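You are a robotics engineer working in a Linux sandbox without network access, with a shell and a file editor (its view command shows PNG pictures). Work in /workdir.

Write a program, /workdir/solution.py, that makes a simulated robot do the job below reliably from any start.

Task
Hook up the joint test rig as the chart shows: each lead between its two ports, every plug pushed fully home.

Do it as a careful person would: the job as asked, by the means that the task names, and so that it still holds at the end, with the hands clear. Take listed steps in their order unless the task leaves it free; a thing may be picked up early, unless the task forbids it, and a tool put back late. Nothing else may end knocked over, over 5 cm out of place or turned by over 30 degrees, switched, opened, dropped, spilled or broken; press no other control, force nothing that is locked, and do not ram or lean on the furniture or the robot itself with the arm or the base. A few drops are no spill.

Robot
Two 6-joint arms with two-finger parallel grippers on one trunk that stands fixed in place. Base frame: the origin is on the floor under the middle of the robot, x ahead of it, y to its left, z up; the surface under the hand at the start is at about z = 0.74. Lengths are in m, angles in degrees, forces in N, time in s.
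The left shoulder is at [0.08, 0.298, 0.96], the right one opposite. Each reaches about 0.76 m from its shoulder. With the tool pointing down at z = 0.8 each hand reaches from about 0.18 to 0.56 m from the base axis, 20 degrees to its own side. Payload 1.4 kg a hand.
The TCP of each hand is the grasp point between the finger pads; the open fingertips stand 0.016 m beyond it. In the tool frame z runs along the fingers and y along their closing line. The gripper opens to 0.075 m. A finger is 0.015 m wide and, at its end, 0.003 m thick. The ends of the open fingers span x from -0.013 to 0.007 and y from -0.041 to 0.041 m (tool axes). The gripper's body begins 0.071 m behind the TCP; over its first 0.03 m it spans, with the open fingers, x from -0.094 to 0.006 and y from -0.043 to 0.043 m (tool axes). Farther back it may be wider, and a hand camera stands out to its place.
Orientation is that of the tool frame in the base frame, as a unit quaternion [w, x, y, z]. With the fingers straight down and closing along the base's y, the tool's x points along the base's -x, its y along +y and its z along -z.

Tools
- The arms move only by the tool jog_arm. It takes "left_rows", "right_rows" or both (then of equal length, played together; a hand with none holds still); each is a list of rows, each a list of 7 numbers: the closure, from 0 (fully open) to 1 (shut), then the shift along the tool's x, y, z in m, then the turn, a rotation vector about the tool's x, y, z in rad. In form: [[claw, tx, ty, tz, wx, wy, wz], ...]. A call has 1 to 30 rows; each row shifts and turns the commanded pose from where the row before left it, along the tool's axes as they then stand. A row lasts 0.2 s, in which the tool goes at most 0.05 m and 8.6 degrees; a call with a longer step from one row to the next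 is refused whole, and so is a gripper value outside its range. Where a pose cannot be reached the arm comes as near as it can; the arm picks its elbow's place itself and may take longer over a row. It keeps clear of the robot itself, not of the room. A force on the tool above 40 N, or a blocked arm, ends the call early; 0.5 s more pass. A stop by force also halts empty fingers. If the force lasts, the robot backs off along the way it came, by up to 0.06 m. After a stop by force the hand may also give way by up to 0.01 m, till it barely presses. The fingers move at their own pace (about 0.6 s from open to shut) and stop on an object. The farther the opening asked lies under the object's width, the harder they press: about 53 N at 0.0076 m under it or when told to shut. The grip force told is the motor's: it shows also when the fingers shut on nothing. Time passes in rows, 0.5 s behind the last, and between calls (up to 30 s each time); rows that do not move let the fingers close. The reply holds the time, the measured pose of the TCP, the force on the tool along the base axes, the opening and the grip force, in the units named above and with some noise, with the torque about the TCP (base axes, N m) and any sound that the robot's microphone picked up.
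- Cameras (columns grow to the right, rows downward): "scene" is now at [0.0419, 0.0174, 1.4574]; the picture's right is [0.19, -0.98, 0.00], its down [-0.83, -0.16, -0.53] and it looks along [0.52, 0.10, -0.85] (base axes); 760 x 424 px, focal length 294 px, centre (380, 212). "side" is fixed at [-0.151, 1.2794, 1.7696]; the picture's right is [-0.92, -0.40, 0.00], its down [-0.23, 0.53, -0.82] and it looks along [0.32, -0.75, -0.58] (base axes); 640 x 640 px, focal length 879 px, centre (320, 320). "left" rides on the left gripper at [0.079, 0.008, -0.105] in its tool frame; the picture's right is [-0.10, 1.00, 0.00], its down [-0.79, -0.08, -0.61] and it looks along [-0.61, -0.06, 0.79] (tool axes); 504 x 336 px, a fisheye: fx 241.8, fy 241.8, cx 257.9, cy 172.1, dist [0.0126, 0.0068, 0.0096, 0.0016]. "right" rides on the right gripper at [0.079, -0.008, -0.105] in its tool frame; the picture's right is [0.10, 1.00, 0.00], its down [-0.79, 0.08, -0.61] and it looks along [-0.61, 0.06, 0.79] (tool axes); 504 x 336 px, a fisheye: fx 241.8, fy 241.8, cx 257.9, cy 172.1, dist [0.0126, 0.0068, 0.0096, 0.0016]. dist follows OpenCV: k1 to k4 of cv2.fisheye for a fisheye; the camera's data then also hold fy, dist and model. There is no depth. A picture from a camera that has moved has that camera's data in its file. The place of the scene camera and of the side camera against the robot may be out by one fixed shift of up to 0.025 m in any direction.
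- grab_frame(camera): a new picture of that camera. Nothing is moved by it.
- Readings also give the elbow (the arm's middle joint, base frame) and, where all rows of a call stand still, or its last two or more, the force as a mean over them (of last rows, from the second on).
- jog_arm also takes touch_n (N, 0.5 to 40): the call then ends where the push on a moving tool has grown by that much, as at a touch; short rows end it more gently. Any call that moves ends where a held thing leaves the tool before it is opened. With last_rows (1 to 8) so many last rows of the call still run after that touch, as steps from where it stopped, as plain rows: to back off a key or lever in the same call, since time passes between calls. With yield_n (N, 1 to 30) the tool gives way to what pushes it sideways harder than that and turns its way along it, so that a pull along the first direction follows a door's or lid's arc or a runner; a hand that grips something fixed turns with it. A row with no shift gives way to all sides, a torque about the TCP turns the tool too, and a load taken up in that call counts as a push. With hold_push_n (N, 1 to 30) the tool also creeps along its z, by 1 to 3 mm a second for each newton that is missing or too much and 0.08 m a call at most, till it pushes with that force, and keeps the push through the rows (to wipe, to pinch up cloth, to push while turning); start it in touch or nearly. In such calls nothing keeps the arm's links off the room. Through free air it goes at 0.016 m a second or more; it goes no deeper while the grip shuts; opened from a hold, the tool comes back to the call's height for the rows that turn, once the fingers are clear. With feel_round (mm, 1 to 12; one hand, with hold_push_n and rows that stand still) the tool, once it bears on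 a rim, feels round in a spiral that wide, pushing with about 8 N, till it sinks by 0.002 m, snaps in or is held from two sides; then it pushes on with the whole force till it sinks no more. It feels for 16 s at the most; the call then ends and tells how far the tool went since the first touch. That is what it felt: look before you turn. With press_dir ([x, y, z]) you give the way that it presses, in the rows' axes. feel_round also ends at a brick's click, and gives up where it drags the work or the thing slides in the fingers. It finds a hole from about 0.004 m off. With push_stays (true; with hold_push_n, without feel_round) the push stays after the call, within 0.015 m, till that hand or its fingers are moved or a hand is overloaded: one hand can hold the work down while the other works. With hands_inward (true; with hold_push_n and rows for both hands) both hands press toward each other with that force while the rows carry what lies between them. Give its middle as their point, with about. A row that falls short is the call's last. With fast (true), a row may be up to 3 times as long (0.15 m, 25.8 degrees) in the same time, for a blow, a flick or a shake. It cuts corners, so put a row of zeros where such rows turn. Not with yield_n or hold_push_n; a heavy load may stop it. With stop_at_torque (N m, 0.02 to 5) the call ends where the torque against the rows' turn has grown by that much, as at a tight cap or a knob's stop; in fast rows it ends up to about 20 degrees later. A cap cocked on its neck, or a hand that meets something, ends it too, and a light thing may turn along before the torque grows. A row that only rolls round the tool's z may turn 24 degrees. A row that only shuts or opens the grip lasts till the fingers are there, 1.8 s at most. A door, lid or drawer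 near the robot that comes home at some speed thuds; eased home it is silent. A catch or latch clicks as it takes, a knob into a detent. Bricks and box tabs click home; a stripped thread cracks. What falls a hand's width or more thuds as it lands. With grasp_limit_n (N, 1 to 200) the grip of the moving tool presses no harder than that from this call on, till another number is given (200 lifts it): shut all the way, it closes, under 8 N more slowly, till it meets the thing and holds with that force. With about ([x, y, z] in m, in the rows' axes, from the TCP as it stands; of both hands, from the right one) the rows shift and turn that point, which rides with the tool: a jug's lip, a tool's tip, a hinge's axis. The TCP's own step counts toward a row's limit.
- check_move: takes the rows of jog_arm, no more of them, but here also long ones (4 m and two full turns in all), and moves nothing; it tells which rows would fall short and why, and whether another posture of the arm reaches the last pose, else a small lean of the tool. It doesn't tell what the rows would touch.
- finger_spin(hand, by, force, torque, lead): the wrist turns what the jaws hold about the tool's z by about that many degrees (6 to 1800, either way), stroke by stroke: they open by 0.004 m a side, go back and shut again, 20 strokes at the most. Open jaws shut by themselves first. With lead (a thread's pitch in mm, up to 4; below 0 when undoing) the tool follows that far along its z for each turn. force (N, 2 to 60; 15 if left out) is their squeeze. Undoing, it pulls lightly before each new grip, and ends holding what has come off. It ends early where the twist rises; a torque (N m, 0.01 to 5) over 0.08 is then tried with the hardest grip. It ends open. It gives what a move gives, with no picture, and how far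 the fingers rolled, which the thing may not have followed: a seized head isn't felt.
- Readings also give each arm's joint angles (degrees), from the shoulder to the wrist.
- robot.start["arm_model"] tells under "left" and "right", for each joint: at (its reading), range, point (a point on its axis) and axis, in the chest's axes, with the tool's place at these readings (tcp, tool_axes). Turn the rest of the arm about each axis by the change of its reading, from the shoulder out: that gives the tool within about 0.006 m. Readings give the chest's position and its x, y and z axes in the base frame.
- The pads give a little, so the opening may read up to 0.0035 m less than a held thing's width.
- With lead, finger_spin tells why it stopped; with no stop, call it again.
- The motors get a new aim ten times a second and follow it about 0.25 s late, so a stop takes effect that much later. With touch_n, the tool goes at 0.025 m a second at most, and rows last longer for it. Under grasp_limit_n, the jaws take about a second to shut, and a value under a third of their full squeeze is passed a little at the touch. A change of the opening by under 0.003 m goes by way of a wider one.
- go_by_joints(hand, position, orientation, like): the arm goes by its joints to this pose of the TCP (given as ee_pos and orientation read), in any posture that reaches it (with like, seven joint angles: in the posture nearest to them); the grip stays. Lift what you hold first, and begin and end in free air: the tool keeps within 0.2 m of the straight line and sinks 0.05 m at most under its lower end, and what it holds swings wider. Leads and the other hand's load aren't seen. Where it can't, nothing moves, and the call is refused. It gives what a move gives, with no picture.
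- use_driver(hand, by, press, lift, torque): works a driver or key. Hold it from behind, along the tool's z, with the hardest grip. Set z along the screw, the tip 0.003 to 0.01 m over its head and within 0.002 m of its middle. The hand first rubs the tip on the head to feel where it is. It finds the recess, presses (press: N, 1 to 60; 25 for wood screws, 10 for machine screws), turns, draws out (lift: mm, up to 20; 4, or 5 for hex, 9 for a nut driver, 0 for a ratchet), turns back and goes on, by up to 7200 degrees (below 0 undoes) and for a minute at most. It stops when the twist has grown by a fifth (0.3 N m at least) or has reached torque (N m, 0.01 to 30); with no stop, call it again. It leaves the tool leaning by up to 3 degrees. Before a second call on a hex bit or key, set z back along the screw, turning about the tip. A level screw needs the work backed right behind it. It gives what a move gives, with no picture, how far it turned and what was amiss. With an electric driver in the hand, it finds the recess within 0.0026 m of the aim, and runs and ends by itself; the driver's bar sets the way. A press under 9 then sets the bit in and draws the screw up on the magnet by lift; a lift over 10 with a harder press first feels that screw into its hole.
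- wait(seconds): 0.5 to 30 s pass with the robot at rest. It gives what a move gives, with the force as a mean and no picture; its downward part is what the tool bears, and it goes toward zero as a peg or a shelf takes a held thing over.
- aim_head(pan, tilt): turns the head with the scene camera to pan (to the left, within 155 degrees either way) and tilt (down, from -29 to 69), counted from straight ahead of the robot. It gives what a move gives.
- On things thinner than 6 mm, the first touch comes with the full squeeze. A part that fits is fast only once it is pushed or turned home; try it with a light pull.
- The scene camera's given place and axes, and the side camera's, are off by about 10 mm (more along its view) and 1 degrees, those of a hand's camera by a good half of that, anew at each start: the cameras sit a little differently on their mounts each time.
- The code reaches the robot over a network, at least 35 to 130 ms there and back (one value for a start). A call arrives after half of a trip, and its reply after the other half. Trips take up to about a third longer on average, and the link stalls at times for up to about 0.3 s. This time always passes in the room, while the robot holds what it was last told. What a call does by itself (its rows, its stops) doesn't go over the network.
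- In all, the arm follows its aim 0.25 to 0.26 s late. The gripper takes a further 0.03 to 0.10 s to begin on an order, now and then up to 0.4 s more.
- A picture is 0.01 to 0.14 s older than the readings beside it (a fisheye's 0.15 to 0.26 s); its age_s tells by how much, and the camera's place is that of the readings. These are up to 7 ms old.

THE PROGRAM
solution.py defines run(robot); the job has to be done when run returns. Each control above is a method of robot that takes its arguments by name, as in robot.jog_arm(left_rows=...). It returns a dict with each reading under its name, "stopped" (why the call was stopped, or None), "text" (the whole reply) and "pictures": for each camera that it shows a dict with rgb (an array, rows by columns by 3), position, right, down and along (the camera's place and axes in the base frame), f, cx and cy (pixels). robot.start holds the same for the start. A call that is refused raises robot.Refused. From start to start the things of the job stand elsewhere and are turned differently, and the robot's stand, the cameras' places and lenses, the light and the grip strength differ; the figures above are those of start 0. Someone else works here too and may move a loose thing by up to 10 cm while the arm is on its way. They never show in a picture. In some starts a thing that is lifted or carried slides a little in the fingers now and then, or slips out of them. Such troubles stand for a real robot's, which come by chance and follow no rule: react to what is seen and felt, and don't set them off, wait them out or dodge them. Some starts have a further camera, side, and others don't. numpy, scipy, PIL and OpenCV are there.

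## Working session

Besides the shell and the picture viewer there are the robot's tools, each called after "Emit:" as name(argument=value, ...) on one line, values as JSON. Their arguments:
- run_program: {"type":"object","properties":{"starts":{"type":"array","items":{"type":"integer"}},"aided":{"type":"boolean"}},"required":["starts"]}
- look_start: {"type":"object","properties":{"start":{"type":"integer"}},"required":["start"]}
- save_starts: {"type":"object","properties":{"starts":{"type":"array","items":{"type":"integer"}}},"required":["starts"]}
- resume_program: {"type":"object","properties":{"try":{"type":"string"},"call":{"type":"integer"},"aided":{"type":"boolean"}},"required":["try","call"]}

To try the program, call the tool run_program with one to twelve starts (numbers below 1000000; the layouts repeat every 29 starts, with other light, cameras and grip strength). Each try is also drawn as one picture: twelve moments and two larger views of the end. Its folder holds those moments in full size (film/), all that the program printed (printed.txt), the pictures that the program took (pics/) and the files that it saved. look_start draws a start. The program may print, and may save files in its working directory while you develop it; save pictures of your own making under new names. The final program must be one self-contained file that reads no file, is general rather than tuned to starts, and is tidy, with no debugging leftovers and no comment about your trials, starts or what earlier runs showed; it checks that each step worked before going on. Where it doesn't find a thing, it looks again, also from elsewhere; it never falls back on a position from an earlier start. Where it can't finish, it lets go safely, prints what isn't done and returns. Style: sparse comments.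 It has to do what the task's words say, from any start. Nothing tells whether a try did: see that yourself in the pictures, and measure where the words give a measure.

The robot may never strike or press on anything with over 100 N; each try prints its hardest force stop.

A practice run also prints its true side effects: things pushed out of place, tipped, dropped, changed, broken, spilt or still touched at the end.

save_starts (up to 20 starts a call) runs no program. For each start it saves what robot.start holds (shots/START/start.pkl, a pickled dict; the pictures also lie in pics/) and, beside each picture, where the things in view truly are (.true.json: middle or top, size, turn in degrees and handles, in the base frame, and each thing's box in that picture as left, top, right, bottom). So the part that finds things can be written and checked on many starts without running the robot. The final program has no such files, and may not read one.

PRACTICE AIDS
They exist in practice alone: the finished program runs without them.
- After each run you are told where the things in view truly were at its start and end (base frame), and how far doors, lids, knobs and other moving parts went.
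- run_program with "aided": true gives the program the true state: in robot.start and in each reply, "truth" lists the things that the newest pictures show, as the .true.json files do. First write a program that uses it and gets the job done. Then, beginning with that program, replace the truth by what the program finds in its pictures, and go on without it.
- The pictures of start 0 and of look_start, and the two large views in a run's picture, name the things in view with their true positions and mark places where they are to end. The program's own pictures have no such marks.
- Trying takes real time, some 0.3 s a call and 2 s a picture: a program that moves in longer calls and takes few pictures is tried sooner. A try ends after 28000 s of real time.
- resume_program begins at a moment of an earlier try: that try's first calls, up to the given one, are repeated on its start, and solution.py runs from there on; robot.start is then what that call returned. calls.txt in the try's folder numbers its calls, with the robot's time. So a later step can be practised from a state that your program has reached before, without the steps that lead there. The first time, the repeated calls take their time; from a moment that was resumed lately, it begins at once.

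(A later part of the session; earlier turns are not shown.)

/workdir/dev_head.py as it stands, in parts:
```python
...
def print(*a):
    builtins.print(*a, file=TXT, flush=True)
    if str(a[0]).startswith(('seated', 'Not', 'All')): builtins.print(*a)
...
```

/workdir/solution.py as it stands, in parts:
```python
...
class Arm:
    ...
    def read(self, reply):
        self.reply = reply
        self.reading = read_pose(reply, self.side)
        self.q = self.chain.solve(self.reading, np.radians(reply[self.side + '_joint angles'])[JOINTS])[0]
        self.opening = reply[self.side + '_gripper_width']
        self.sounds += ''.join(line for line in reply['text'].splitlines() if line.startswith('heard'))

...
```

Emit:
run_program(starts=[356,341,346,352,348,335,336,337,357,349,351,353])

```text
start 356: the program ran to its end; ended at 736 s after 460 calls; force stops 0; side effects: none; picture: runs/038_start356/film.png
truly, at the start (base frame, m): orange lead middle [0.307, 0.196, 0.746]; orange plug middle [0.433, 0.23, 0.748], turned -93.0 degrees; orange plug middle [0.434, 0.153, 0.748], turned -92.0 degrees; green lead middle [0.243, -0.015, 0.744]; green plug middle [0.367, 0.033, 0.748], turned -86.0 degrees; green plug middle [0.372, -0.047, 0.748], turned -86.0 degrees; grey lead middle [0.265, 0.285, 0.745]; grey plug middle [0.368, 0.376, 0.748], turned -68.0 degrees; grey plug middle [0.388, 0.303, 0.749], turned -59.0 degrees; yellow lead middle [0.32, -0.168, 0.744]; yellow plug middle [0.453, -0.173, 0.748], turned -110.0 degrees; yellow plug middle [0.426, -0.248, 0.748], turned -110.0 degrees; blue lead middle [0.315, -0.024, 0.752]; blue plug middle [0.438, 0.027, 0.748], turned -88.0 degrees; blue plug middle [0.439, -0.052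, 0.748], turned -89.0 degrees; manifold middle [0.258, -0.398, 0.746], turned -80.0 degrees
truly, at the end (base frame, m): orange lead middle [0.363, 0.235, 0.758]; orange plug middle [0.484, 0.324, 0.775], turned -90.0 degrees; orange plug middle [0.484, 0.147, 0.775], turned -89.0 degrees; green lead middle [0.363, 0.19, 0.757]; green plug middle [0.483, 0.278, 0.775], turned -89.0 degrees; green plug middle [0.483, 0.103, 0.775], turned -91.0 degrees; grey lead middle [0.363, 0.146, 0.757]; grey plug middle [0.483, 0.234, 0.775], turned -90.0 degrees; grey plug middle [0.483, 0.059, 0.775], turned -90.0 degrees; yellow lead middle [0.36, -0.055, 0.757]; yellow plug middle [0.483, 0.015, 0.775], turned -89.0 degrees; yellow plug middle [0.483, -0.121, 0.775], turned -90.0 degrees; blue lead middle [0.381, -0.092, 0.762]; blue plug middle [0.483, -0.029, 0.775], turned -90.0 degrees; blue plug middle [0.483, -0.221, 0.775], turned -92.0 degrees; manifold middle [0.258, -0.398, 0.746], turned -80.0 degrees
Taking the grey lead to X3 with the left hand.
Taking the grey lead to BRAKE with the left hand.
Taking the blue lead to SUPPLY with the right hand.
Taking the blue lead to X5 with the right hand.
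Taking the green lead to ENCODER with the left hand.
Taking the green lead to X2 with the left hand.
Taking the orange lead to X1 with the left hand.
Taking the orange lead to X1 with the left hand.
Taking the orange lead to MOTOR with the left hand.
Taking the yellow lead to STOP with the right hand.
Taking the yellow lead to X4 with the left hand.
All ten plugs are home.

start 341: the program ran to its end; ended at 883 s after 527 calls; force stops 0; side effects: none; picture: runs/038_start341/film.png
truly, at the start (base frame, m): orange lead middle [0.317, 0.157, 0.745]; orange plug middle [0.448, 0.182, 0.748], turned -96.0 degrees; orange plug middle [0.438, 0.101, 0.748], turned -99.0 degrees; green lead middle [0.356, -0.185, 0.745]; green plug middle [0.449, -0.095, 0.748], turned -63.0 degrees; green plug middle [0.486, -0.155, 0.748], turned -62.0 degrees; grey lead middle [0.337, 0.242, 0.745]; grey plug middle [0.443, 0.322, 0.748], turned -70.0 degrees; grey plug middle [0.47, 0.247, 0.749], turned -72.0 degrees; yellow lead middle [0.321, -0.234, 0.744]; yellow plug middle [0.453, -0.205, 0.749], turned -97.0 degrees; yellow plug middle [0.438, -0.304, 0.748], turned -101.0 degrees; blue lead middle [0.341, 0.02, 0.744]; blue plug middle [0.472, 0.041, 0.748], turned -99.0 degrees; blue plug middle [0.46, -0.038, 0.748], turned -99.0 degrees; manifold middle [0.308, -0.448, 0.746], turned -80.0 degrees
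truly, at the end (base frame, m): orange lead middle [0.413, 0.184, 0.756]; orange plug middle [0.534, 0.274, 0.775], turned -90.0 degrees; orange plug middle [0.534, 0.097, 0.775], turned -90.0 degrees; green lead middle [0.412, 0.141, 0.758]; green plug middle [0.533, 0.228, 0.774], turned -89.0 degrees; green plug middle [0.533, 0.053, 0.774], turned -90.0 degrees; grey lead middle [0.413, 0.096, 0.761]; grey plug middle [0.533, 0.009, 0.775], turned 90.0 degrees; grey plug middle [0.533, 0.183, 0.775], turned 91.0 degrees; yellow lead middle [0.41, -0.105, 0.762]; yellow plug middle [0.533, -0.171, 0.775], turned 90.0 degrees; yellow plug middle [0.533, -0.035, 0.775], turned 90.0 degrees; blue lead middle [0.415, -0.175, 0.756]; blue plug middle [0.533, -0.079, 0.775], turned -90.0 degrees; blue plug middle [0.533, -0.271, 0.775], turned -90.0 degrees; manifold middle [0.308, -0.448, 0.746], turned -80.0 degrees
Taking the orange lead to MOTOR with the left hand.
Taking the orange lead to X1 with the left hand.
Taking the grey lead to BRAKE with the left hand.
Taking the grey lead to X3 with the left hand.
Taking the green lead to X2 with the right hand.
Taking the blue lead to SUPPLY with the right hand.
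Taking the blue lead to SUPPLY with the right hand.
Taking the blue lead to X5 with the right hand.
Taking the green lead to ENCODER with the left hand.
Taking the green lead to X2 with the left hand.
Taking the yellow lead to STOP with the left hand.
Taking the yellow lead to STOP with the right hand.
Taking the yellow lead to X4 with the right hand.
All ten plugs are home.

start 346: the program ran to its end; ended at 690 s after 427 calls; force stops 0; side effects: none; picture: runs/038_start346/film.png
truly, at the start (base frame, m): orange lead middle [0.316, 0.187, 0.744]; orange plug middle [0.447, 0.162, 0.748], turned -118.0 degrees; orange plug middle [0.409, 0.091, 0.748], turned -118.0 degrees; green lead middle [0.322, -0.073, 0.745]; green plug middle [0.444, -0.102, 0.749], turned -123.0 degrees; green plug middle [0.423, -0.163, 0.748], turned -115.0 degrees; grey lead middle [0.351, 0.322, 0.744]; grey plug middle [0.482, 0.303, 0.748], turned -116.0 degrees; grey plug middle [0.447, 0.231, 0.748], turned -116.0 degrees; yellow lead middle [0.357, -0.227, 0.744]; yellow plug middle [0.487, -0.18, 0.748], turned -96.0 degrees; yellow plug middle [0.475, -0.258, 0.748], turned -98.0 degrees; blue lead middle [0.344, 0.001, 0.745]; blue plug middle [0.468, 0.034, 0.748], turned -91.0 degrees; blue plug middle [0.472, -0.031, 0.748], turned -89.0 degrees; manifold middle [0.308, -0.448, 0.746], turned -80.0 degrees
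truly, at the end (base frame, m): orange lead middle [0.413, 0.184, 0.756]; orange plug middle [0.534, 0.274, 0.775], turned -90.0 degrees; orange plug middle [0.534, 0.097, 0.775], turned -90.0 degrees; green lead middle [0.412, 0.141, 0.759]; green plug middle [0.533, 0.228, 0.775], turned -89.0 degrees; green plug middle [0.533, 0.053, 0.774], turned -90.0 degrees; grey lead middle [0.413, 0.099, 0.757]; grey plug middle [0.533, 0.184, 0.775], turned -90.0 degrees; grey plug middle [0.533, 0.009, 0.775], turned -91.0 degrees; yellow lead middle [0.413, -0.12, 0.757]; yellow plug middle [0.533, -0.035, 0.775], turned -90.0 degrees; yellow plug middle [0.533, -0.171, 0.775], turned -90.0 degrees; blue lead middle [0.415, -0.176, 0.757]; blue plug middle [0.533, -0.079, 0.775], turned -89.0 degrees; blue plug middle [0.533, -0.271, 0.775], turned -90.0 degrees; manifold middle [0.308, -0.448, 0.746], turned -80.0 degrees
Taking the grey lead to BRAKE with the left hand.
Taking the grey lead to X3 with the left hand.
Taking the orange lead to X1 with the left hand.
Taking the orange lead to MOTOR with the left hand.
Taking the green lead to ENCODER with the left hand.
Taking the green lead to X2 with the left hand.
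Taking the blue lead to SUPPLY with the right hand.
Taking the blue lead to X5 with the right hand.
Taking the yellow lead to X4 with the right hand.
Taking the yellow lead to STOP with the right hand.
All ten plugs are home.

start 352: the program ran to its end; ended at 766 s after 465 calls; force stops 0; side effects: none; picture: runs/038_start352/film.png
truly, at the start (base frame, m): orange lead middle [0.355, 0.091, 0.744]; orange plug middle [0.483, 0.118, 0.748], turned -98.0 degrees; orange plug middle [0.48, 0.038, 0.748], turned -98.0 degrees; green lead middle [0.29, -0.117, 0.744]; green plug middle [0.407, -0.052, 0.748], turned -78.0 degrees; green plug middle [0.42, -0.131, 0.748], turned -80.0 degrees; grey lead middle [0.329, 0.252, 0.746]; grey plug middle [0.44, 0.296, 0.75], turned 121.0 degrees; grey plug middle [0.437, 0.194, 0.749], turned 55.0 degrees; yellow lead middle [0.277, -0.215, 0.745]; yellow plug middle [0.409, -0.191, 0.749], turned -96.0 degrees; yellow plug middle [0.396, -0.268, 0.748], turned -97.0 degrees; blue lead middle [0.379, -0.168, 0.745]; blue plug middle [0.467, -0.064, 0.748], turned -68.0 degrees; blue plug middle [0.497, -0.138, 0.748], turned -68.0 degrees; manifold middle [0.308, -0.498, 0.746], turned -80.0 degrees
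truly, at the end (base frame, m): orange lead middle [0.413, 0.135, 0.759]; orange plug middle [0.534, 0.224, 0.775], turned -90.0 degrees; orange plug middle [0.534, 0.047, 0.775], turned -90.0 degrees; green lead middle [0.413, 0.089, 0.758]; green plug middle [0.533, 0.179, 0.774], turned -89.0 degrees; green plug middle [0.533, 0.003, 0.775], turned -90.0 degrees; grey lead middle [0.414, 0.048, 0.763]; grey plug middle [0.533, -0.041, 0.775], turned 90.0 degrees; grey plug middle [0.533, 0.134, 0.775], turned 90.0 degrees; yellow lead middle [0.41, -0.154, 0.757]; yellow plug middle [0.533, -0.085, 0.775], turned -90.0 degrees; yellow plug middle [0.533, -0.221, 0.775], turned -90.0 degrees; blue lead middle [0.417, -0.238, 0.758]; blue plug middle [0.533, -0.129, 0.775], turned -89.0 degrees; blue plug middle [0.533, -0.321, 0.775], turned -92.0 degrees; teal t-shirt middle [0.244, 0.553, 0.773]
Taking the grey lead to BRAKE with the left hand.
Taking the grey lead to X3 with the right hand.
Taking the green lead to ENCODER with the left hand.
Taking the green lead to X2 with the left hand.
Taking the orange lead to X1 with the left hand.
Taking the orange lead to MOTOR with the left hand.
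Taking the blue lead to X5 with the right hand.
Taking the blue lead to SUPPLY with the right hand.
Taking the yellow lead to STOP with the right hand.
Taking the yellow lead to X4 with the right hand.
All ten plugs are home.

start 348: the program ran to its end; ended at 1663 s after 1025 calls; force stops 0; side effects: none; picture: runs/038_start348/film.png
truly, at the start (base frame, m): orange lead middle [0.264, 0.119, 0.743]; orange plug middle [0.383, 0.179, 0.748], turned -81.0 degrees; orange plug middle [0.396, 0.1, 0.748], turned -81.0 degrees; green lead middle [0.306, -0.05, 0.745]; green plug middle [0.425, 0.021, 0.748], turned -74.0 degrees; green plug middle [0.431, -0.057, 0.749], turned -75.0 degrees; grey lead middle [0.263, 0.332, 0.743]; grey plug middle [0.378, 0.398, 0.748], turned -78.0 degrees; grey plug middle [0.395, 0.32, 0.748], turned -78.0 degrees; yellow lead middle [0.363, -0.112, 0.744]; yellow plug middle [0.492, -0.144, 0.748], turned -122.0 degrees; yellow plug middle [0.451, -0.212, 0.748], turned -121.0 degrees; blue lead middle [0.37, 0.21, 0.746]; blue plug middle [0.499, 0.181, 0.748], turned -122.0 degrees; blue plug middle [0.457, 0.113, 0.748], turned -122.0 degrees; manifold middle [0.308, -0.348, 0.746], turned -80.0 degrees
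truly, at the end (base frame, m): orange lead middle [0.413, 0.289, 0.757]; orange plug middle [0.534, 0.374, 0.775], turned -90.0 degrees; orange plug middle [0.534, 0.197, 0.775], turned -91.0 degrees; green lead middle [0.421, 0.256, 0.756]; green plug middle [0.533, 0.329, 0.774], turned -89.0 degrees; green plug middle [0.533, 0.153, 0.775], turned -89.0 degrees; grey lead middle [0.413, 0.201, 0.764]; grey plug middle [0.533, 0.284, 0.775], turned -90.0 degrees; grey plug middle [0.533, 0.109, 0.775], turned -91.0 degrees; yellow lead middle [0.41, -0.005, 0.757]; yellow plug middle [0.533, 0.065, 0.775], turned -89.0 degrees; yellow plug middle [0.533, -0.071, 0.775], turned -90.0 degrees; blue lead middle [0.415, -0.077, 0.758]; blue plug middle [0.533, 0.021, 0.775], turned -89.0 degrees; blue plug middle [0.533, -0.171, 0.775], turned -90.0 degrees; coupling middle [0.308, -0.468, 0.749], turned -70.0 degrees
Taking the blue lead to X5 with the left hand.
Taking the blue lead to SUPPLY with the right hand.
Taking the orange lead to MOTOR with the left hand.
Taking the orange lead to X1 with the left hand.
Taking the green lead to ENCODER with the left hand.
Setback: the plug does not enter
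Taking the yellow lead to STOP with the right hand.
Taking the yellow lead to X4 with the left hand.
Taking the green lead to X2 with the left hand.
Taking the green lead to ENCODER with the left hand.
Taking the green lead to ENCODER with the left hand.
Taking the green lead to ENCODER with the left hand.
Taking the green lead to ENCODER with the left hand.
Taking the green lead to X2 with the left hand.
Taking the green lead to ENCODER with the left hand.
Setback: the plug sits askew in the fingers
Taking the green lead to ENCODER with the left hand.
Setback: the plug sits askew in the fingers
Taking the green lead to ENCODER with the left hand.
Setback: the plug is not where it was
Taking the green lead to ENCODER with the left hand.
Setback: the plug sits askew in the fingers
Taking the green lead to ENCODER with the left hand.
Taking the green lead to X2 with the left hand.
Taking the grey lead to BRAKE with the left hand.
Taking the grey lead to X3 with the left hand.
Taking the yellow lead to STOP with the right hand.
All ten plugs are home.

start 335: the program ran to its end; ended at 686 s after 425 calls; force stops 0; side effects: none; picture: runs/038_start335/film.png
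truly, at the start (base frame, m): orange lead middle [0.321, 0.241, 0.745]; orange plug middle [0.449, 0.196, 0.749], turned -124.0 degrees; orange plug middle [0.407, 0.15, 0.748], turned -119.0 degrees; green lead middle [0.292, -0.05, 0.744]; green plug middle [0.389, 0.041, 0.749], turned -64.0 degrees; green plug middle [0.423, -0.032, 0.748], turned -64.0 degrees; grey lead middle [0.345, 0.277, 0.745]; grey plug middle [0.458, 0.342, 0.748], turned -77.0 degrees; grey plug middle [0.474, 0.28, 0.748], turned -73.0 degrees; yellow lead middle [0.379, -0.279, 0.744]; yellow plug middle [0.496, -0.217, 0.748], turned -80.0 degrees; yellow plug middle [0.51, -0.296, 0.748], turned -80.0 degrees; blue lead middle [0.371, 0.045, 0.744]; blue plug middle [0.492, 0.055, 0.748], turned -91.0 degrees; blue plug middle [0.491, -0.026, 0.748], turned -92.0 degrees; manifold middle [0.308, -0.398, 0.746], turned -80.0 degrees
truly, at the end (base frame, m): orange lead middle [0.413, 0.235, 0.756]; orange plug middle [0.533, 0.324, 0.775], turned -91.0 degrees; orange plug middle [0.534, 0.147, 0.775], turned -90.0 degrees; green lead middle [0.412, 0.191, 0.76]; green plug middle [0.533, 0.279, 0.774], turned -91.0 degrees; green plug middle [0.533, 0.103, 0.775], turned -90.0 degrees; grey lead middle [0.412, 0.153, 0.759]; grey plug middle [0.533, 0.234, 0.775], turned -89.0 degrees; grey plug middle [0.533, 0.06, 0.775], turned -92.0 degrees; yellow lead middle [0.41, -0.054, 0.757]; yellow plug middle [0.533, 0.015, 0.775], turned -90.0 degrees; yellow plug middle [0.533, -0.121, 0.775], turned -90.0 degrees; blue lead middle [0.417, -0.108, 0.758]; blue plug middle [0.533, -0.029, 0.775], turned -90.0 degrees; blue plug middle [0.533, -0.221, 0.775], turned -90.0 degrees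; manifold middle [0.308, -0.398, 0.746], turned -80.0 degrees
Taking the grey lead to BRAKE with the left hand.
Taking the grey lead to X3 with the left hand.
Taking the orange lead to X1 with the left hand.
Taking the orange lead to MOTOR with the left hand.
Taking the green lead to X2 with the left hand.
Taking the green lead to ENCODER with the left hand.
Taking the blue lead to SUPPLY with the right hand.
Taking the blue lead to X5 with the right hand.
Taking the yellow lead to STOP with the right hand.
Taking the yellow lead to X4 with the left hand.
All ten plugs are home.

start 336: the program ran to its end; ended at 1170 s after 704 calls; force stops 0; side effects: none; picture: runs/038_start336/film.png
truly, at the start (base frame, m): orange lead middle [0.302, 0.177, 0.745]; orange plug middle [0.424, 0.232, 0.749], turned -82.0 degrees; orange plug middle [0.432, 0.152, 0.748], turned -83.0 degrees; green lead middle [0.302, -0.017, 0.744]; green plug middle [0.418, 0.048, 0.748], turned -78.0 degrees; green plug middle [0.434, -0.03, 0.748], turned -78.0 degrees; grey lead middle [0.374, 0.242, 0.744]; grey plug middle [0.501, 0.281, 0.748], turned -90.0 degrees; grey plug middle [0.5, 0.201, 0.748], turned -90.0 degrees; yellow lead middle [0.309, -0.246, 0.744]; yellow plug middle [0.417, -0.169, 0.748], turned -72.0 degrees; yellow plug middle [0.441, -0.245, 0.748], turned -72.0 degrees; blue lead middle [0.38, 0.132, 0.753]; blue plug middle [0.502, 0.127, 0.749], turned -101.0 degrees; blue plug middle [0.486, 0.049, 0.748], turned -102.0 degrees; manifold middle [0.308, -0.398, 0.746], turned -80.0 degrees
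truly, at the end (base frame, m): orange lead middle [0.413, 0.236, 0.758]; orange plug middle [0.534, 0.324, 0.775], turned -89.0 degrees; orange plug middle [0.534, 0.147, 0.775], turned -90.0 degrees; green lead middle [0.412, 0.191, 0.759]; green plug middle [0.533, 0.278, 0.775], turned -88.0 degrees; green plug middle [0.533, 0.103, 0.774], turned -91.0 degrees; grey lead middle [0.414, 0.145, 0.756]; grey plug middle [0.533, 0.234, 0.775], turned -90.0 degrees; grey plug middle [0.533, 0.059, 0.775], turned -89.0 degrees; yellow lead middle [0.41, -0.054, 0.757]; yellow plug middle [0.533, 0.015, 0.775], turned -90.0 degrees; yellow plug middle [0.533, -0.121, 0.775], turned -90.0 degrees; blue lead middle [0.419, -0.109, 0.761]; blue plug middle [0.533, -0.029, 0.775], turned -90.0 degrees; blue plug middle [0.533, -0.221, 0.775], turned -90.0 degrees; manifold middle [0.308, -0.398, 0.746], turned -80.0 degrees
Taking the blue lead to SUPPLY with the right hand.
Taking the blue lead to X5 with the right hand.
Taking the orange lead to X1 with the left hand.
Taking the orange lead to MOTOR with the left hand.
Taking the grey lead to BRAKE with the left hand.
Taking the grey lead to X3 with the left hand.
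Taking the grey lead to X3 with the left hand.
Taking the grey lead to X3 with the left hand.
Taking the grey lead to X3 with the left hand.
Taking the green lead to ENCODER with the left hand.
Setback: a cable is caught between the fingers
Taking the green lead to ENCODER with the left hand.
Setback: a cable is caught between the fingers
Taking the green lead to ENCODER with the left hand.
Taking the green lead to X2 with the left hand.
Taking the yellow lead to STOP with the right hand.
Taking the yellow lead to X4 with the left hand.
Taking the grey lead to BRAKE with the left hand.
Setback: the plug is not where it was
Taking the grey lead to BRAKE with the left hand.
All ten plugs are home.

start 337: the program ran to its end; ended at 942 s after 576 calls; force stops 0; side effects: none; picture: runs/038_start337/film.png
truly, at the start (base frame, m): orange lead middle [0.261, 0.072, 0.743]; orange plug middle [0.391, 0.099, 0.748], turned -96.0 degrees; orange plug middle [0.383, 0.02, 0.748], turned -96.0 degrees; green lead middle [0.374, -0.111, 0.744]; green plug middle [0.5, -0.07, 0.748], turned -89.0 degrees; green plug middle [0.501, -0.15, 0.748], turned -89.0 degrees; grey lead middle [0.337, 0.216, 0.744]; grey plug middle [0.469, 0.232, 0.748], turned -101.0 degrees; grey plug middle [0.454, 0.153, 0.748], turned -101.0 degrees; yellow lead middle [0.357, -0.274, 0.744]; yellow plug middle [0.473, -0.209, 0.748], turned -78.0 degrees; yellow plug middle [0.489, -0.287, 0.748], turned -78.0 degrees; blue lead middle [0.36, 0.066, 0.746]; blue plug middle [0.492, 0.066, 0.748], turned -110.0 degrees; blue plug middle [0.464, -0.008, 0.748], turned -110.0 degrees; manifold middle [0.308, -0.448, 0.746], turned -80.0 degrees
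truly, at the end (base frame, m): orange lead middle [0.413, 0.185, 0.757]; orange plug middle [0.534, 0.274, 0.775], turned -90.0 degrees; orange plug middle [0.534, 0.097, 0.775], turned -90.0 degrees; green lead middle [0.412, 0.141, 0.759]; green plug middle [0.533, 0.229, 0.775], turned -89.0 degrees; green plug middle [0.533, 0.053, 0.775], turned -90.0 degrees; grey lead middle [0.413, 0.098, 0.758]; grey plug middle [0.533, 0.184, 0.775], turned -89.0 degrees; grey plug middle [0.533, 0.009, 0.775], turned -90.0 degrees; yellow lead middle [0.41, -0.1, 0.756]; yellow plug middle [0.533, -0.035, 0.775], turned -90.0 degrees; yellow plug middle [0.533, -0.171, 0.775], turned -90.0 degrees; blue lead middle [0.417, -0.179, 0.757]; blue plug middle [0.533, -0.079, 0.775], turned -90.0 degrees; blue plug middle [0.533, -0.271, 0.775], turned -90.0 degrees; manifold middle [0.308, -0.448, 0.746], turned -80.0 degrees
Taking the orange lead to X1 with the left hand.
Taking the orange lead to MOTOR with the left hand.
Taking the grey lead to BRAKE with the left hand.
Taking the grey lead to X3 with the left hand.
Setback: the plug does not enter
Taking the grey lead to X3 with the left hand.
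Taking the green lead to ENCODER with the left hand.
Taking the green lead to X2 with the left hand.
Taking the blue lead to SUPPLY with the right hand.
Taking the blue lead to X5 with the right hand.
Taking the yellow lead to STOP with the right hand.
Setback: the plug lies otherwise
Taking the yellow lead to STOP with the right hand.
Setback: the plug lies otherwise
Taking the yellow lead to X4 with the right hand.
Taking the yellow lead to STOP with the right hand.
All ten plugs are home.

start 357: the program ran to its end; ended at 718 s after 433 calls; force stops 0; side effects: none; picture: runs/038_start357/film.png
truly, at the start (base frame, m): orange lead middle [0.355, 0.222, 0.744]; orange plug middle [0.47, 0.283, 0.748], turned -81.0 degrees; orange plug middle [0.489, 0.205, 0.748], turned -80.0 degrees; green lead middle [0.359, 0.021, 0.744]; green plug middle [0.492, 0.018, 0.748], turned -108.0 degrees; green plug middle [0.466, -0.057, 0.748], turned -108.0 degrees; grey lead middle [0.242, 0.255, 0.743]; grey plug middle [0.352, 0.326, 0.748], turned -76.0 degrees; grey plug middle [0.378, 0.237, 0.749], turned -82.0 degrees; yellow lead middle [0.278, -0.052, 0.744]; yellow plug middle [0.41, -0.016, 0.749], turned -88.0 degrees; yellow plug middle [0.399, -0.091, 0.748], turned -89.0 degrees; blue lead middle [0.335, 0.174, 0.748]; blue plug middle [0.469, 0.145, 0.749], turned -117.0 degrees; blue plug middle [0.42, 0.078, 0.748], turned -119.0 degrees; manifold middle [0.308, -0.348, 0.746], turned -80.0 degrees
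truly, at the end (base frame, m): orange lead middle [0.413, 0.285, 0.758]; orange plug middle [0.534, 0.374, 0.775], turned -91.0 degrees; orange plug middle [0.534, 0.197, 0.775], turned -90.0 degrees; green lead middle [0.413, 0.239, 0.756]; green plug middle [0.533, 0.329, 0.774], turned -89.0 degrees; green plug middle [0.533, 0.153, 0.775], turned -91.0 degrees; grey lead middle [0.413, 0.2, 0.757]; grey plug middle [0.533, 0.284, 0.775], turned -90.0 degrees; grey plug middle [0.533, 0.109, 0.775], turned -90.0 degrees; yellow lead middle [0.41, -0.005, 0.756]; yellow plug middle [0.533, 0.065, 0.775], turned -90.0 degrees; yellow plug middle [0.533, -0.071, 0.775], turned -90.0 degrees; blue lead middle [0.413, -0.075, 0.76]; blue plug middle [0.532, 0.02, 0.775], turned -89.0 degrees; blue plug middle [0.532, -0.171, 0.775], turned -91.0 degrees; coupling middle [0.308, -0.468, 0.749], turned -70.0 degrees
Taking the blue lead to X5 with the left hand.
Taking the blue lead to SUPPLY with the right hand.
Taking the grey lead to X3 with the left hand.
Taking the grey lead to BRAKE with the left hand.
Taking the green lead to X2 with the left hand.
Taking the green lead to ENCODER with the left hand.
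Taking the orange lead to X1 with the left hand.
Taking the orange lead to MOTOR with the left hand.
Taking the yellow lead to STOP with the right hand.
Taking the yellow lead to X4 with the left hand.
All ten plugs are home.

start 349: the program ran to its end; ended at 765 s after 465 calls; force stops 0; side effects: none; picture: runs/038_start349/film.png
truly, at the start (base frame, m): orange lead middle [0.295, 0.226, 0.745]; orange plug middle [0.423, 0.266, 0.748], turned -90.0 degrees; orange plug middle [0.422, 0.184, 0.749], turned -91.0 degrees; green lead middle [0.266, 0.011, 0.743]; green plug middle [0.362, 0.102, 0.748], turned -64.0 degrees; green plug middle [0.397, 0.03, 0.748], turned -64.0 degrees; grey lead middle [0.247, 0.369, 0.743]; grey plug middle [0.379, 0.384, 0.748], turned -101.0 degrees; grey plug middle [0.364, 0.306, 0.748], turned -101.0 degrees; yellow lead middle [0.31, -0.202, 0.744]; yellow plug middle [0.404, -0.108, 0.748], turned -63.0 degrees; yellow plug middle [0.441, -0.18, 0.748], turned -63.0 degrees; blue lead middle [0.369, 0.186, 0.744]; blue plug middle [0.5, 0.164, 0.748], turned -118.0 degrees; blue plug middle [0.463, 0.093, 0.748], turned -117.0 degrees; manifold middle [0.308, -0.348, 0.746], turned -80.0 degrees
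truly, at the end (base frame, m): orange lead middle [0.413, 0.284, 0.757]; orange plug middle [0.534, 0.374, 0.774], turned -90.0 degrees; orange plug middle [0.534, 0.197, 0.775], turned -90.0 degrees; green lead middle [0.412, 0.241, 0.759]; green plug middle [0.533, 0.329, 0.774], turned -89.0 degrees; green plug middle [0.533, 0.153, 0.775], turned -90.0 degrees; grey lead middle [0.413, 0.197, 0.756]; grey plug middle [0.533, 0.284, 0.775], turned -90.0 degrees; grey plug middle [0.533, 0.109, 0.775], turned -90.0 degrees; yellow lead middle [0.41, -0.002, 0.756]; yellow plug middle [0.533, 0.065, 0.775], turned -90.0 degrees; yellow plug middle [0.533, -0.071, 0.775], turned -90.0 degrees; blue lead middle [0.415, -0.076, 0.758]; blue plug middle [0.533, 0.021, 0.775], turned -90.0 degrees; blue plug middle [0.533, -0.171, 0.774], turned -90.0 degrees; coupling middle [0.308, -0.468, 0.749], turned -70.0 degrees
Taking the yellow lead to STOP with the right hand.
Taking the yellow lead to X4 with the left hand.
Taking the blue lead to X5 with the left hand.
Taking the blue lead to SUPPLY with the right hand.
Taking the grey lead to BRAKE with the left hand.
Taking the grey lead to X3 with the left hand.
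Taking the orange lead to X1 with the left hand.
Taking the orange lead to MOTOR with the left hand.
Taking the green lead to ENCODER with the left hand.
Taking the green lead to X2 with the left hand.
Taking the green lead to X2 with the left hand.
All ten plugs are home.

start 351: the program ran to its end; ended at 1346 s after 823 calls; force stops 0; side effects: none; picture: runs/038_start351/film.png
truly, at the start (base frame, m): orange lead middle [0.344, 0.022, 0.748]; orange plug middle [0.457, 0.092, 0.748], turned -81.0 degrees; orange plug middle [0.471, 0.013, 0.748], turned -78.0 degrees; green lead middle [0.273, -0.007, 0.745]; green plug middle [0.402, 0.015, 0.749], turned -100.0 degrees; green plug middle [0.394, -0.068, 0.748], turned -99.0 degrees; grey lead middle [0.287, 0.152, 0.744]; grey plug middle [0.394, 0.23, 0.748], turned -71.0 degrees; grey plug middle [0.419, 0.154, 0.748], turned -71.0 degrees; yellow lead middle [0.306, -0.133, 0.744]; yellow plug middle [0.439, -0.122, 0.748], turned -103.0 degrees; yellow plug middle [0.42, -0.2, 0.748], turned -103.0 degrees; blue lead middle [0.344, 0.013, 0.744]; blue plug middle [0.471, 0.052, 0.748], turned -91.0 degrees; blue plug middle [0.47, -0.028, 0.748], turned -91.0 degrees; teal t-shirt middle [0.244, 0.603, 0.773]
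truly, at the end (base frame, m): orange lead middle [0.454, 0.147, 0.787]; orange plug middle [0.534, 0.274, 0.775], turned 90.0 degrees; orange plug middle [0.534, 0.097, 0.774], turned -43.0 degrees; green lead middle [0.415, 0.124, 0.758]; green plug middle [0.533, 0.228, 0.774], turned -87.0 degrees; green plug middle [0.533, 0.052, 0.775], turned -88.0 degrees; grey lead middle [0.45, 0.097, 0.772]; grey plug middle [0.532, 0.184, 0.775], turned -90.0 degrees; grey plug middle [0.533, 0.009, 0.775], turned -90.0 degrees; yellow lead middle [0.41, -0.106, 0.756]; yellow plug middle [0.533, -0.035, 0.775], turned -90.0 degrees; yellow plug middle [0.533, -0.171, 0.775], turned -90.0 degrees; blue lead middle [0.415, -0.174, 0.757]; blue plug middle [0.533, -0.079, 0.775], turned -89.0 degrees; blue plug middle [0.533, -0.271, 0.775], turned -91.0 degrees; manifold middle [0.308, -0.448, 0.746], turned -80.0 degrees
Taking the grey lead to X3 with the left hand.
Taking the grey lead to BRAKE with the left hand.
Taking the green lead to X2 with the left hand.
Taking the green lead to ENCODER with the left hand.
Taking the orange lead to X1 with the left hand.
Taking the orange lead to X1 with the left hand.
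Taking the orange lead to MOTOR with the left hand.
Setback: the plug is not where it was
Taking the orange lead to X1 with the left hand.
Taking the orange lead to MOTOR with the left hand.
Setback: the plug is not where it was
Taking the orange lead to MOTOR with the left hand.
Setback: the plug is not where it was
Taking the orange lead to MOTOR with the left hand.
Taking the orange lead to X1 with the left hand.
Setback: a cable is caught between the fingers
Taking the orange lead to X1 with the left hand.
Setback: the plug does not enter
Taking the orange lead to X1 with the left hand.
Setback: the plug is not where it was
Taking the orange lead to X1 with the left hand.
Setback: the plug has slipped
Taking the orange lead to MOTOR with the left hand.
Taking the orange lead to X1 with the left hand.
Taking the blue lead to SUPPLY with the right hand.
Taking the blue lead to X5 with the right hand.
Taking the yellow lead to STOP with the right hand.
Taking the yellow lead to X4 with the right hand.
All ten plugs are home.

start 353: the program ran to its end; ended at 895 s after 556 calls; force stops 1, the hardest at 43 N; side effects: none; picture: runs/038_start353/film.png
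truly, at the start (base frame, m): orange lead middle [0.309, 0.165, 0.745]; orange plug middle [0.44, 0.166, 0.748], turned -107.0 degrees; orange plug middle [0.421, 0.094, 0.748], turned -106.0 degrees; green lead middle [0.271, -0.07, 0.744]; green plug middle [0.405, -0.106, 0.748], turned -121.0 degrees; green plug middle [0.352, -0.166, 0.748], turned -118.0 degrees; grey lead middle [0.256, 0.208, 0.744]; grey plug middle [0.34, 0.312, 0.748], turned -55.0 degrees; grey plug middle [0.372, 0.256, 0.749], turned -49.0 degrees; yellow lead middle [0.307, -0.245, 0.744]; yellow plug middle [0.436, -0.214, 0.748], turned -94.0 degrees; yellow plug middle [0.431, -0.293, 0.748], turned -94.0 degrees; blue lead middle [0.279, -0.031, 0.747]; blue plug middle [0.391, 0.04, 0.748], turned -75.0 degrees; blue plug middle [0.407, -0.027, 0.749], turned -70.0 degrees; manifold middle [0.258, -0.448, 0.746], turned -80.0 degrees
truly, at the end (base frame, m): orange lead middle [0.363, 0.185, 0.757]; orange plug middle [0.484, 0.274, 0.775], turned -90.0 degrees; orange plug middle [0.484, 0.097, 0.775], turned -90.0 degrees; green lead middle [0.363, 0.139, 0.759]; green plug middle [0.483, 0.228, 0.775], turned -89.0 degrees; green plug middle [0.483, 0.053, 0.774], turned -90.0 degrees; grey lead middle [0.368, 0.074, 0.769]; grey plug middle [0.483, 0.009, 0.775], turned 89.0 degrees; grey plug middle [0.484, 0.184, 0.775], turned 90.0 degrees; yellow lead middle [0.36, -0.103, 0.757]; yellow plug middle [0.483, -0.035, 0.775], turned -90.0 degrees; yellow plug middle [0.483, -0.171, 0.775], turned -90.0 degrees; blue lead middle [0.365, -0.173, 0.758]; blue plug middle [0.483, -0.079, 0.775], turned -90.0 degrees; blue plug middle [0.483, -0.271, 0.775], turned -90.0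 degrees; manifold middle [0.258, -0.448, 0.746], turned -80.0 degrees
Taking the orange lead to MOTOR with the left hand.
Taking the orange lead to X1 with the left hand.
Taking the grey lead to BRAKE with the left hand.
Taking the grey lead to BRAKE with the left hand.
Taking the grey lead to X3 with the left hand.
Taking the green lead to ENCODER with the left hand.
Taking the green lead to X2 with the left hand.
Taking the yellow lead to X4 with the right hand.
Taking the yellow lead to STOP with the right hand.
Taking the blue lead to X5 with the right hand.
Setback: stopped in row 16 (right hand): the force on the tool passed its limit at 43 N (the readings are from after the stop); the commanded pose is now the measured one
Setback: the arm fell short
Taking the blue lead to X5 with the right hand.
Taking the blue lead to SUPPLY with the right hand.
Taking the grey lead to BRAKE with the left hand.
Taking the grey lead to X3 with the left hand.
All ten plugs are home.
```

```bash
cd /workdir && md5sum solution.py final_v9.py runs/038_start351/solution.py && python - <<'EOF'
from PIL import Image
import glob
out=Image.new('RGB',(1400,934))
for k,(s,side,i) in enumerate(((351,'left',-2),(351,'left',-1),(357,'right',-2),(357,'right',-1))):
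    p=sorted(glob.glob(f'runs/038_start{s}/pics/*_{side}.png'),key=lambda n:int(n.split('/')[-1].split('_')[0]))[i]
    print(p)
    out.paste(Image.open(p).convert('RGB').crop((84,10,420,234)).resize((700,467),Image.LANCZOS),(700*(k%2),467*(k//2)))
out.save('v/a.png')
EOF
grep -h Setback runs/038_start*/printed.txt | cut -c1-70 | sort | uniq -c
```

```text
b6a8de079c325d86f068cfa4dadf0f2d  solution.py
b6a8de079c325d86f068cfa4dadf0f2d  final_v9.py
b6a8de079c325d86f068cfa4dadf0f2d  runs/038_start351/solution.py
runs/038_start351/pics/866_left.png
runs/038_start351/pics/868_left.png
runs/038_start357/pics/475_right.png
runs/038_start357/pics/477_right.png
      3 Setback: a cable is caught between the fingers
      1 Setback: stopped in row 16 (right hand): the force on the tool passed 
      1 Setback: the arm fell short
      3 Setback: the plug does not enter
      1 Setback: the plug has slipped
      6 Setback: the plug is not where it was
      2 Setback: the plug lies otherwise
      3 Setback: the plug sits askew in the fingers
```

View /workdir/v/a.png

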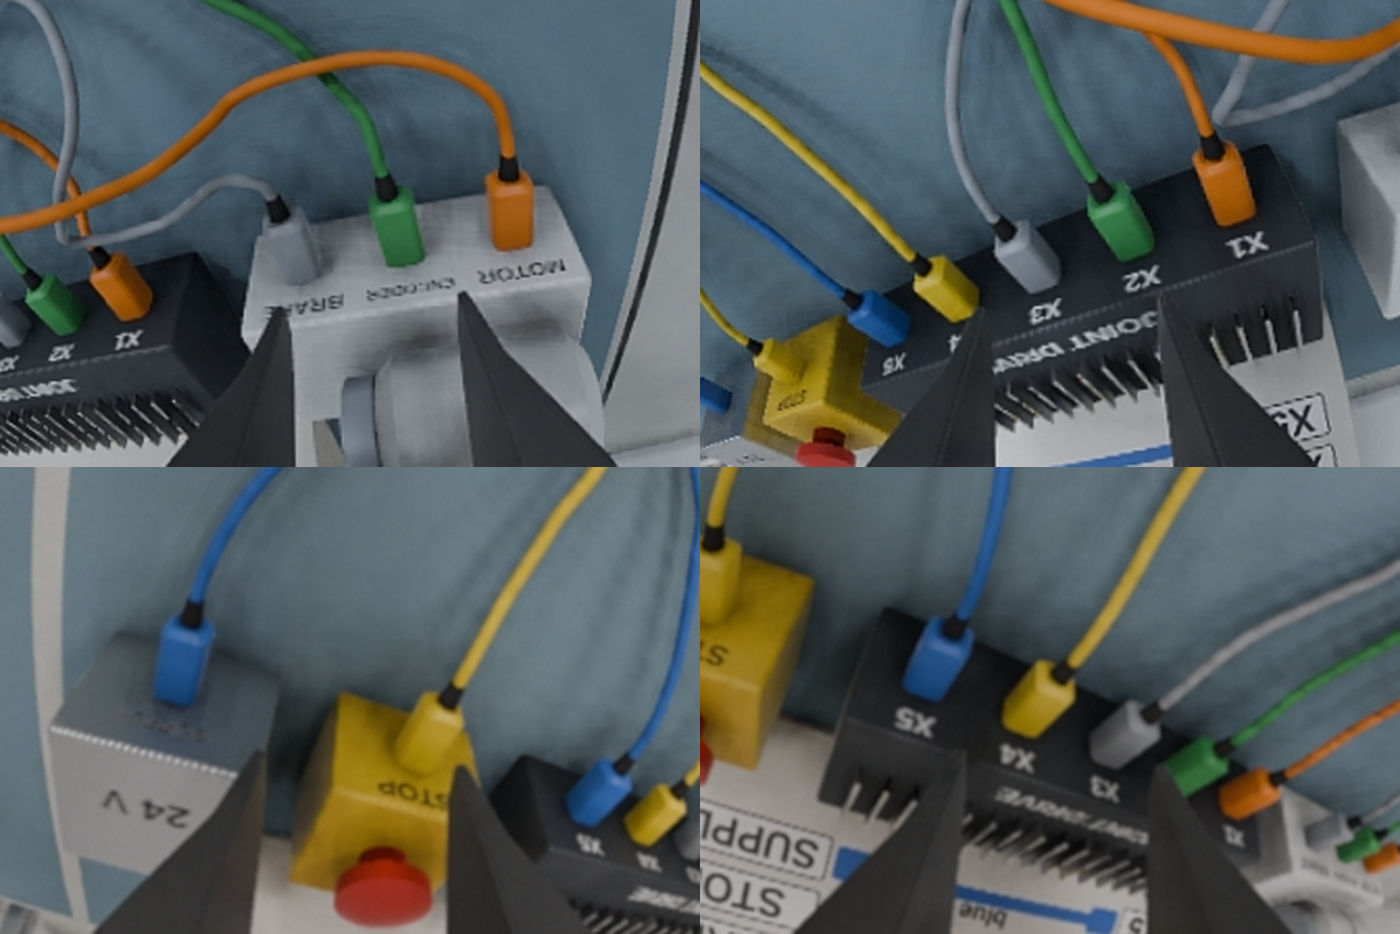

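```bash
cd /workdir && md5sum solution.py final_v9.py && wc -l solution.py && python -c "import ast;ast.parse(open('solution.py').read());print('parses')" && grep -nE "open\(|imread|imwrite|pickle|np\.load|np\.save|truth|json" solution.py; grep -nE "^(import|from) " solution.py; echo ---; grep -nE "#" solution.py | head -60
```

```text
b6a8de079c325d86f068cfa4dadf0f2d  solution.py
b6a8de079c325d86f068cfa4dadf0f2d  final_v9.py
2024 solution.py
parses
2:import contextlib
3:import functools
4:import itertools
6:import cv2
7:import numpy as np
8:from scipy.spatial.transform import Rotation
---
15:# ---------------------------------------------------------------- geometry
92:# ---------------------------------------------------------------- pictures
212:# ---------------------------------------------------------------- the rig
213:# Rig frame: origin at the foot of the drive's face, x into the rig, y to the left, z up.
224:# Units as (middle y, width, depth, height, colour).
230:# What the hands keep clear of, as boxes (lowest corner, highest corner): units, motor, fins, button, chart.
397:# ---------------------------------------------------------------- the fingers, as the hand camera sees them
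457:# ---------------------------------------------------------------- plugs and cables
458:# Plug frame: origin in the middle of the body's front face, x along the nose, z up.
467:# Points on the body's top, on the strain relief, round it, on the cable and ahead of the nose.
503:    # Where orange or yellow blends into the mat it passes through grey.
557:    # On a ground of the plug's own tint, a step in brightness has to do as its border.
564:    # The metal nose is grey too, and so are the stripes on the mat.
637:    # A row for each path: the x, y and z of its end, its turn so far and its score.
740:# ---------------------------------------------------------------- an arm
748:# The back of the hand camera has to stay ahead of the robot's stand or above it.
1037:# ---------------------------------------------------------------- ways to hold a plug
1148:# ---------------------------------------------------------------- the plan
1149:# The leads go in one by one. Each is lifted clear of the others by one plug and laid down again on the way
1150:# to the port. Its left plug goes into its left port, so that the cable keeps its bend and takes no twist.
1375:# ---------------------------------------------------------------- the job
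1431:    # ------------------------------------------------------------ looking
1631:    # ------------------------------------------------------------ handling
1873:                # The nose met the face, which corrects the plug's distance from the camera.
```

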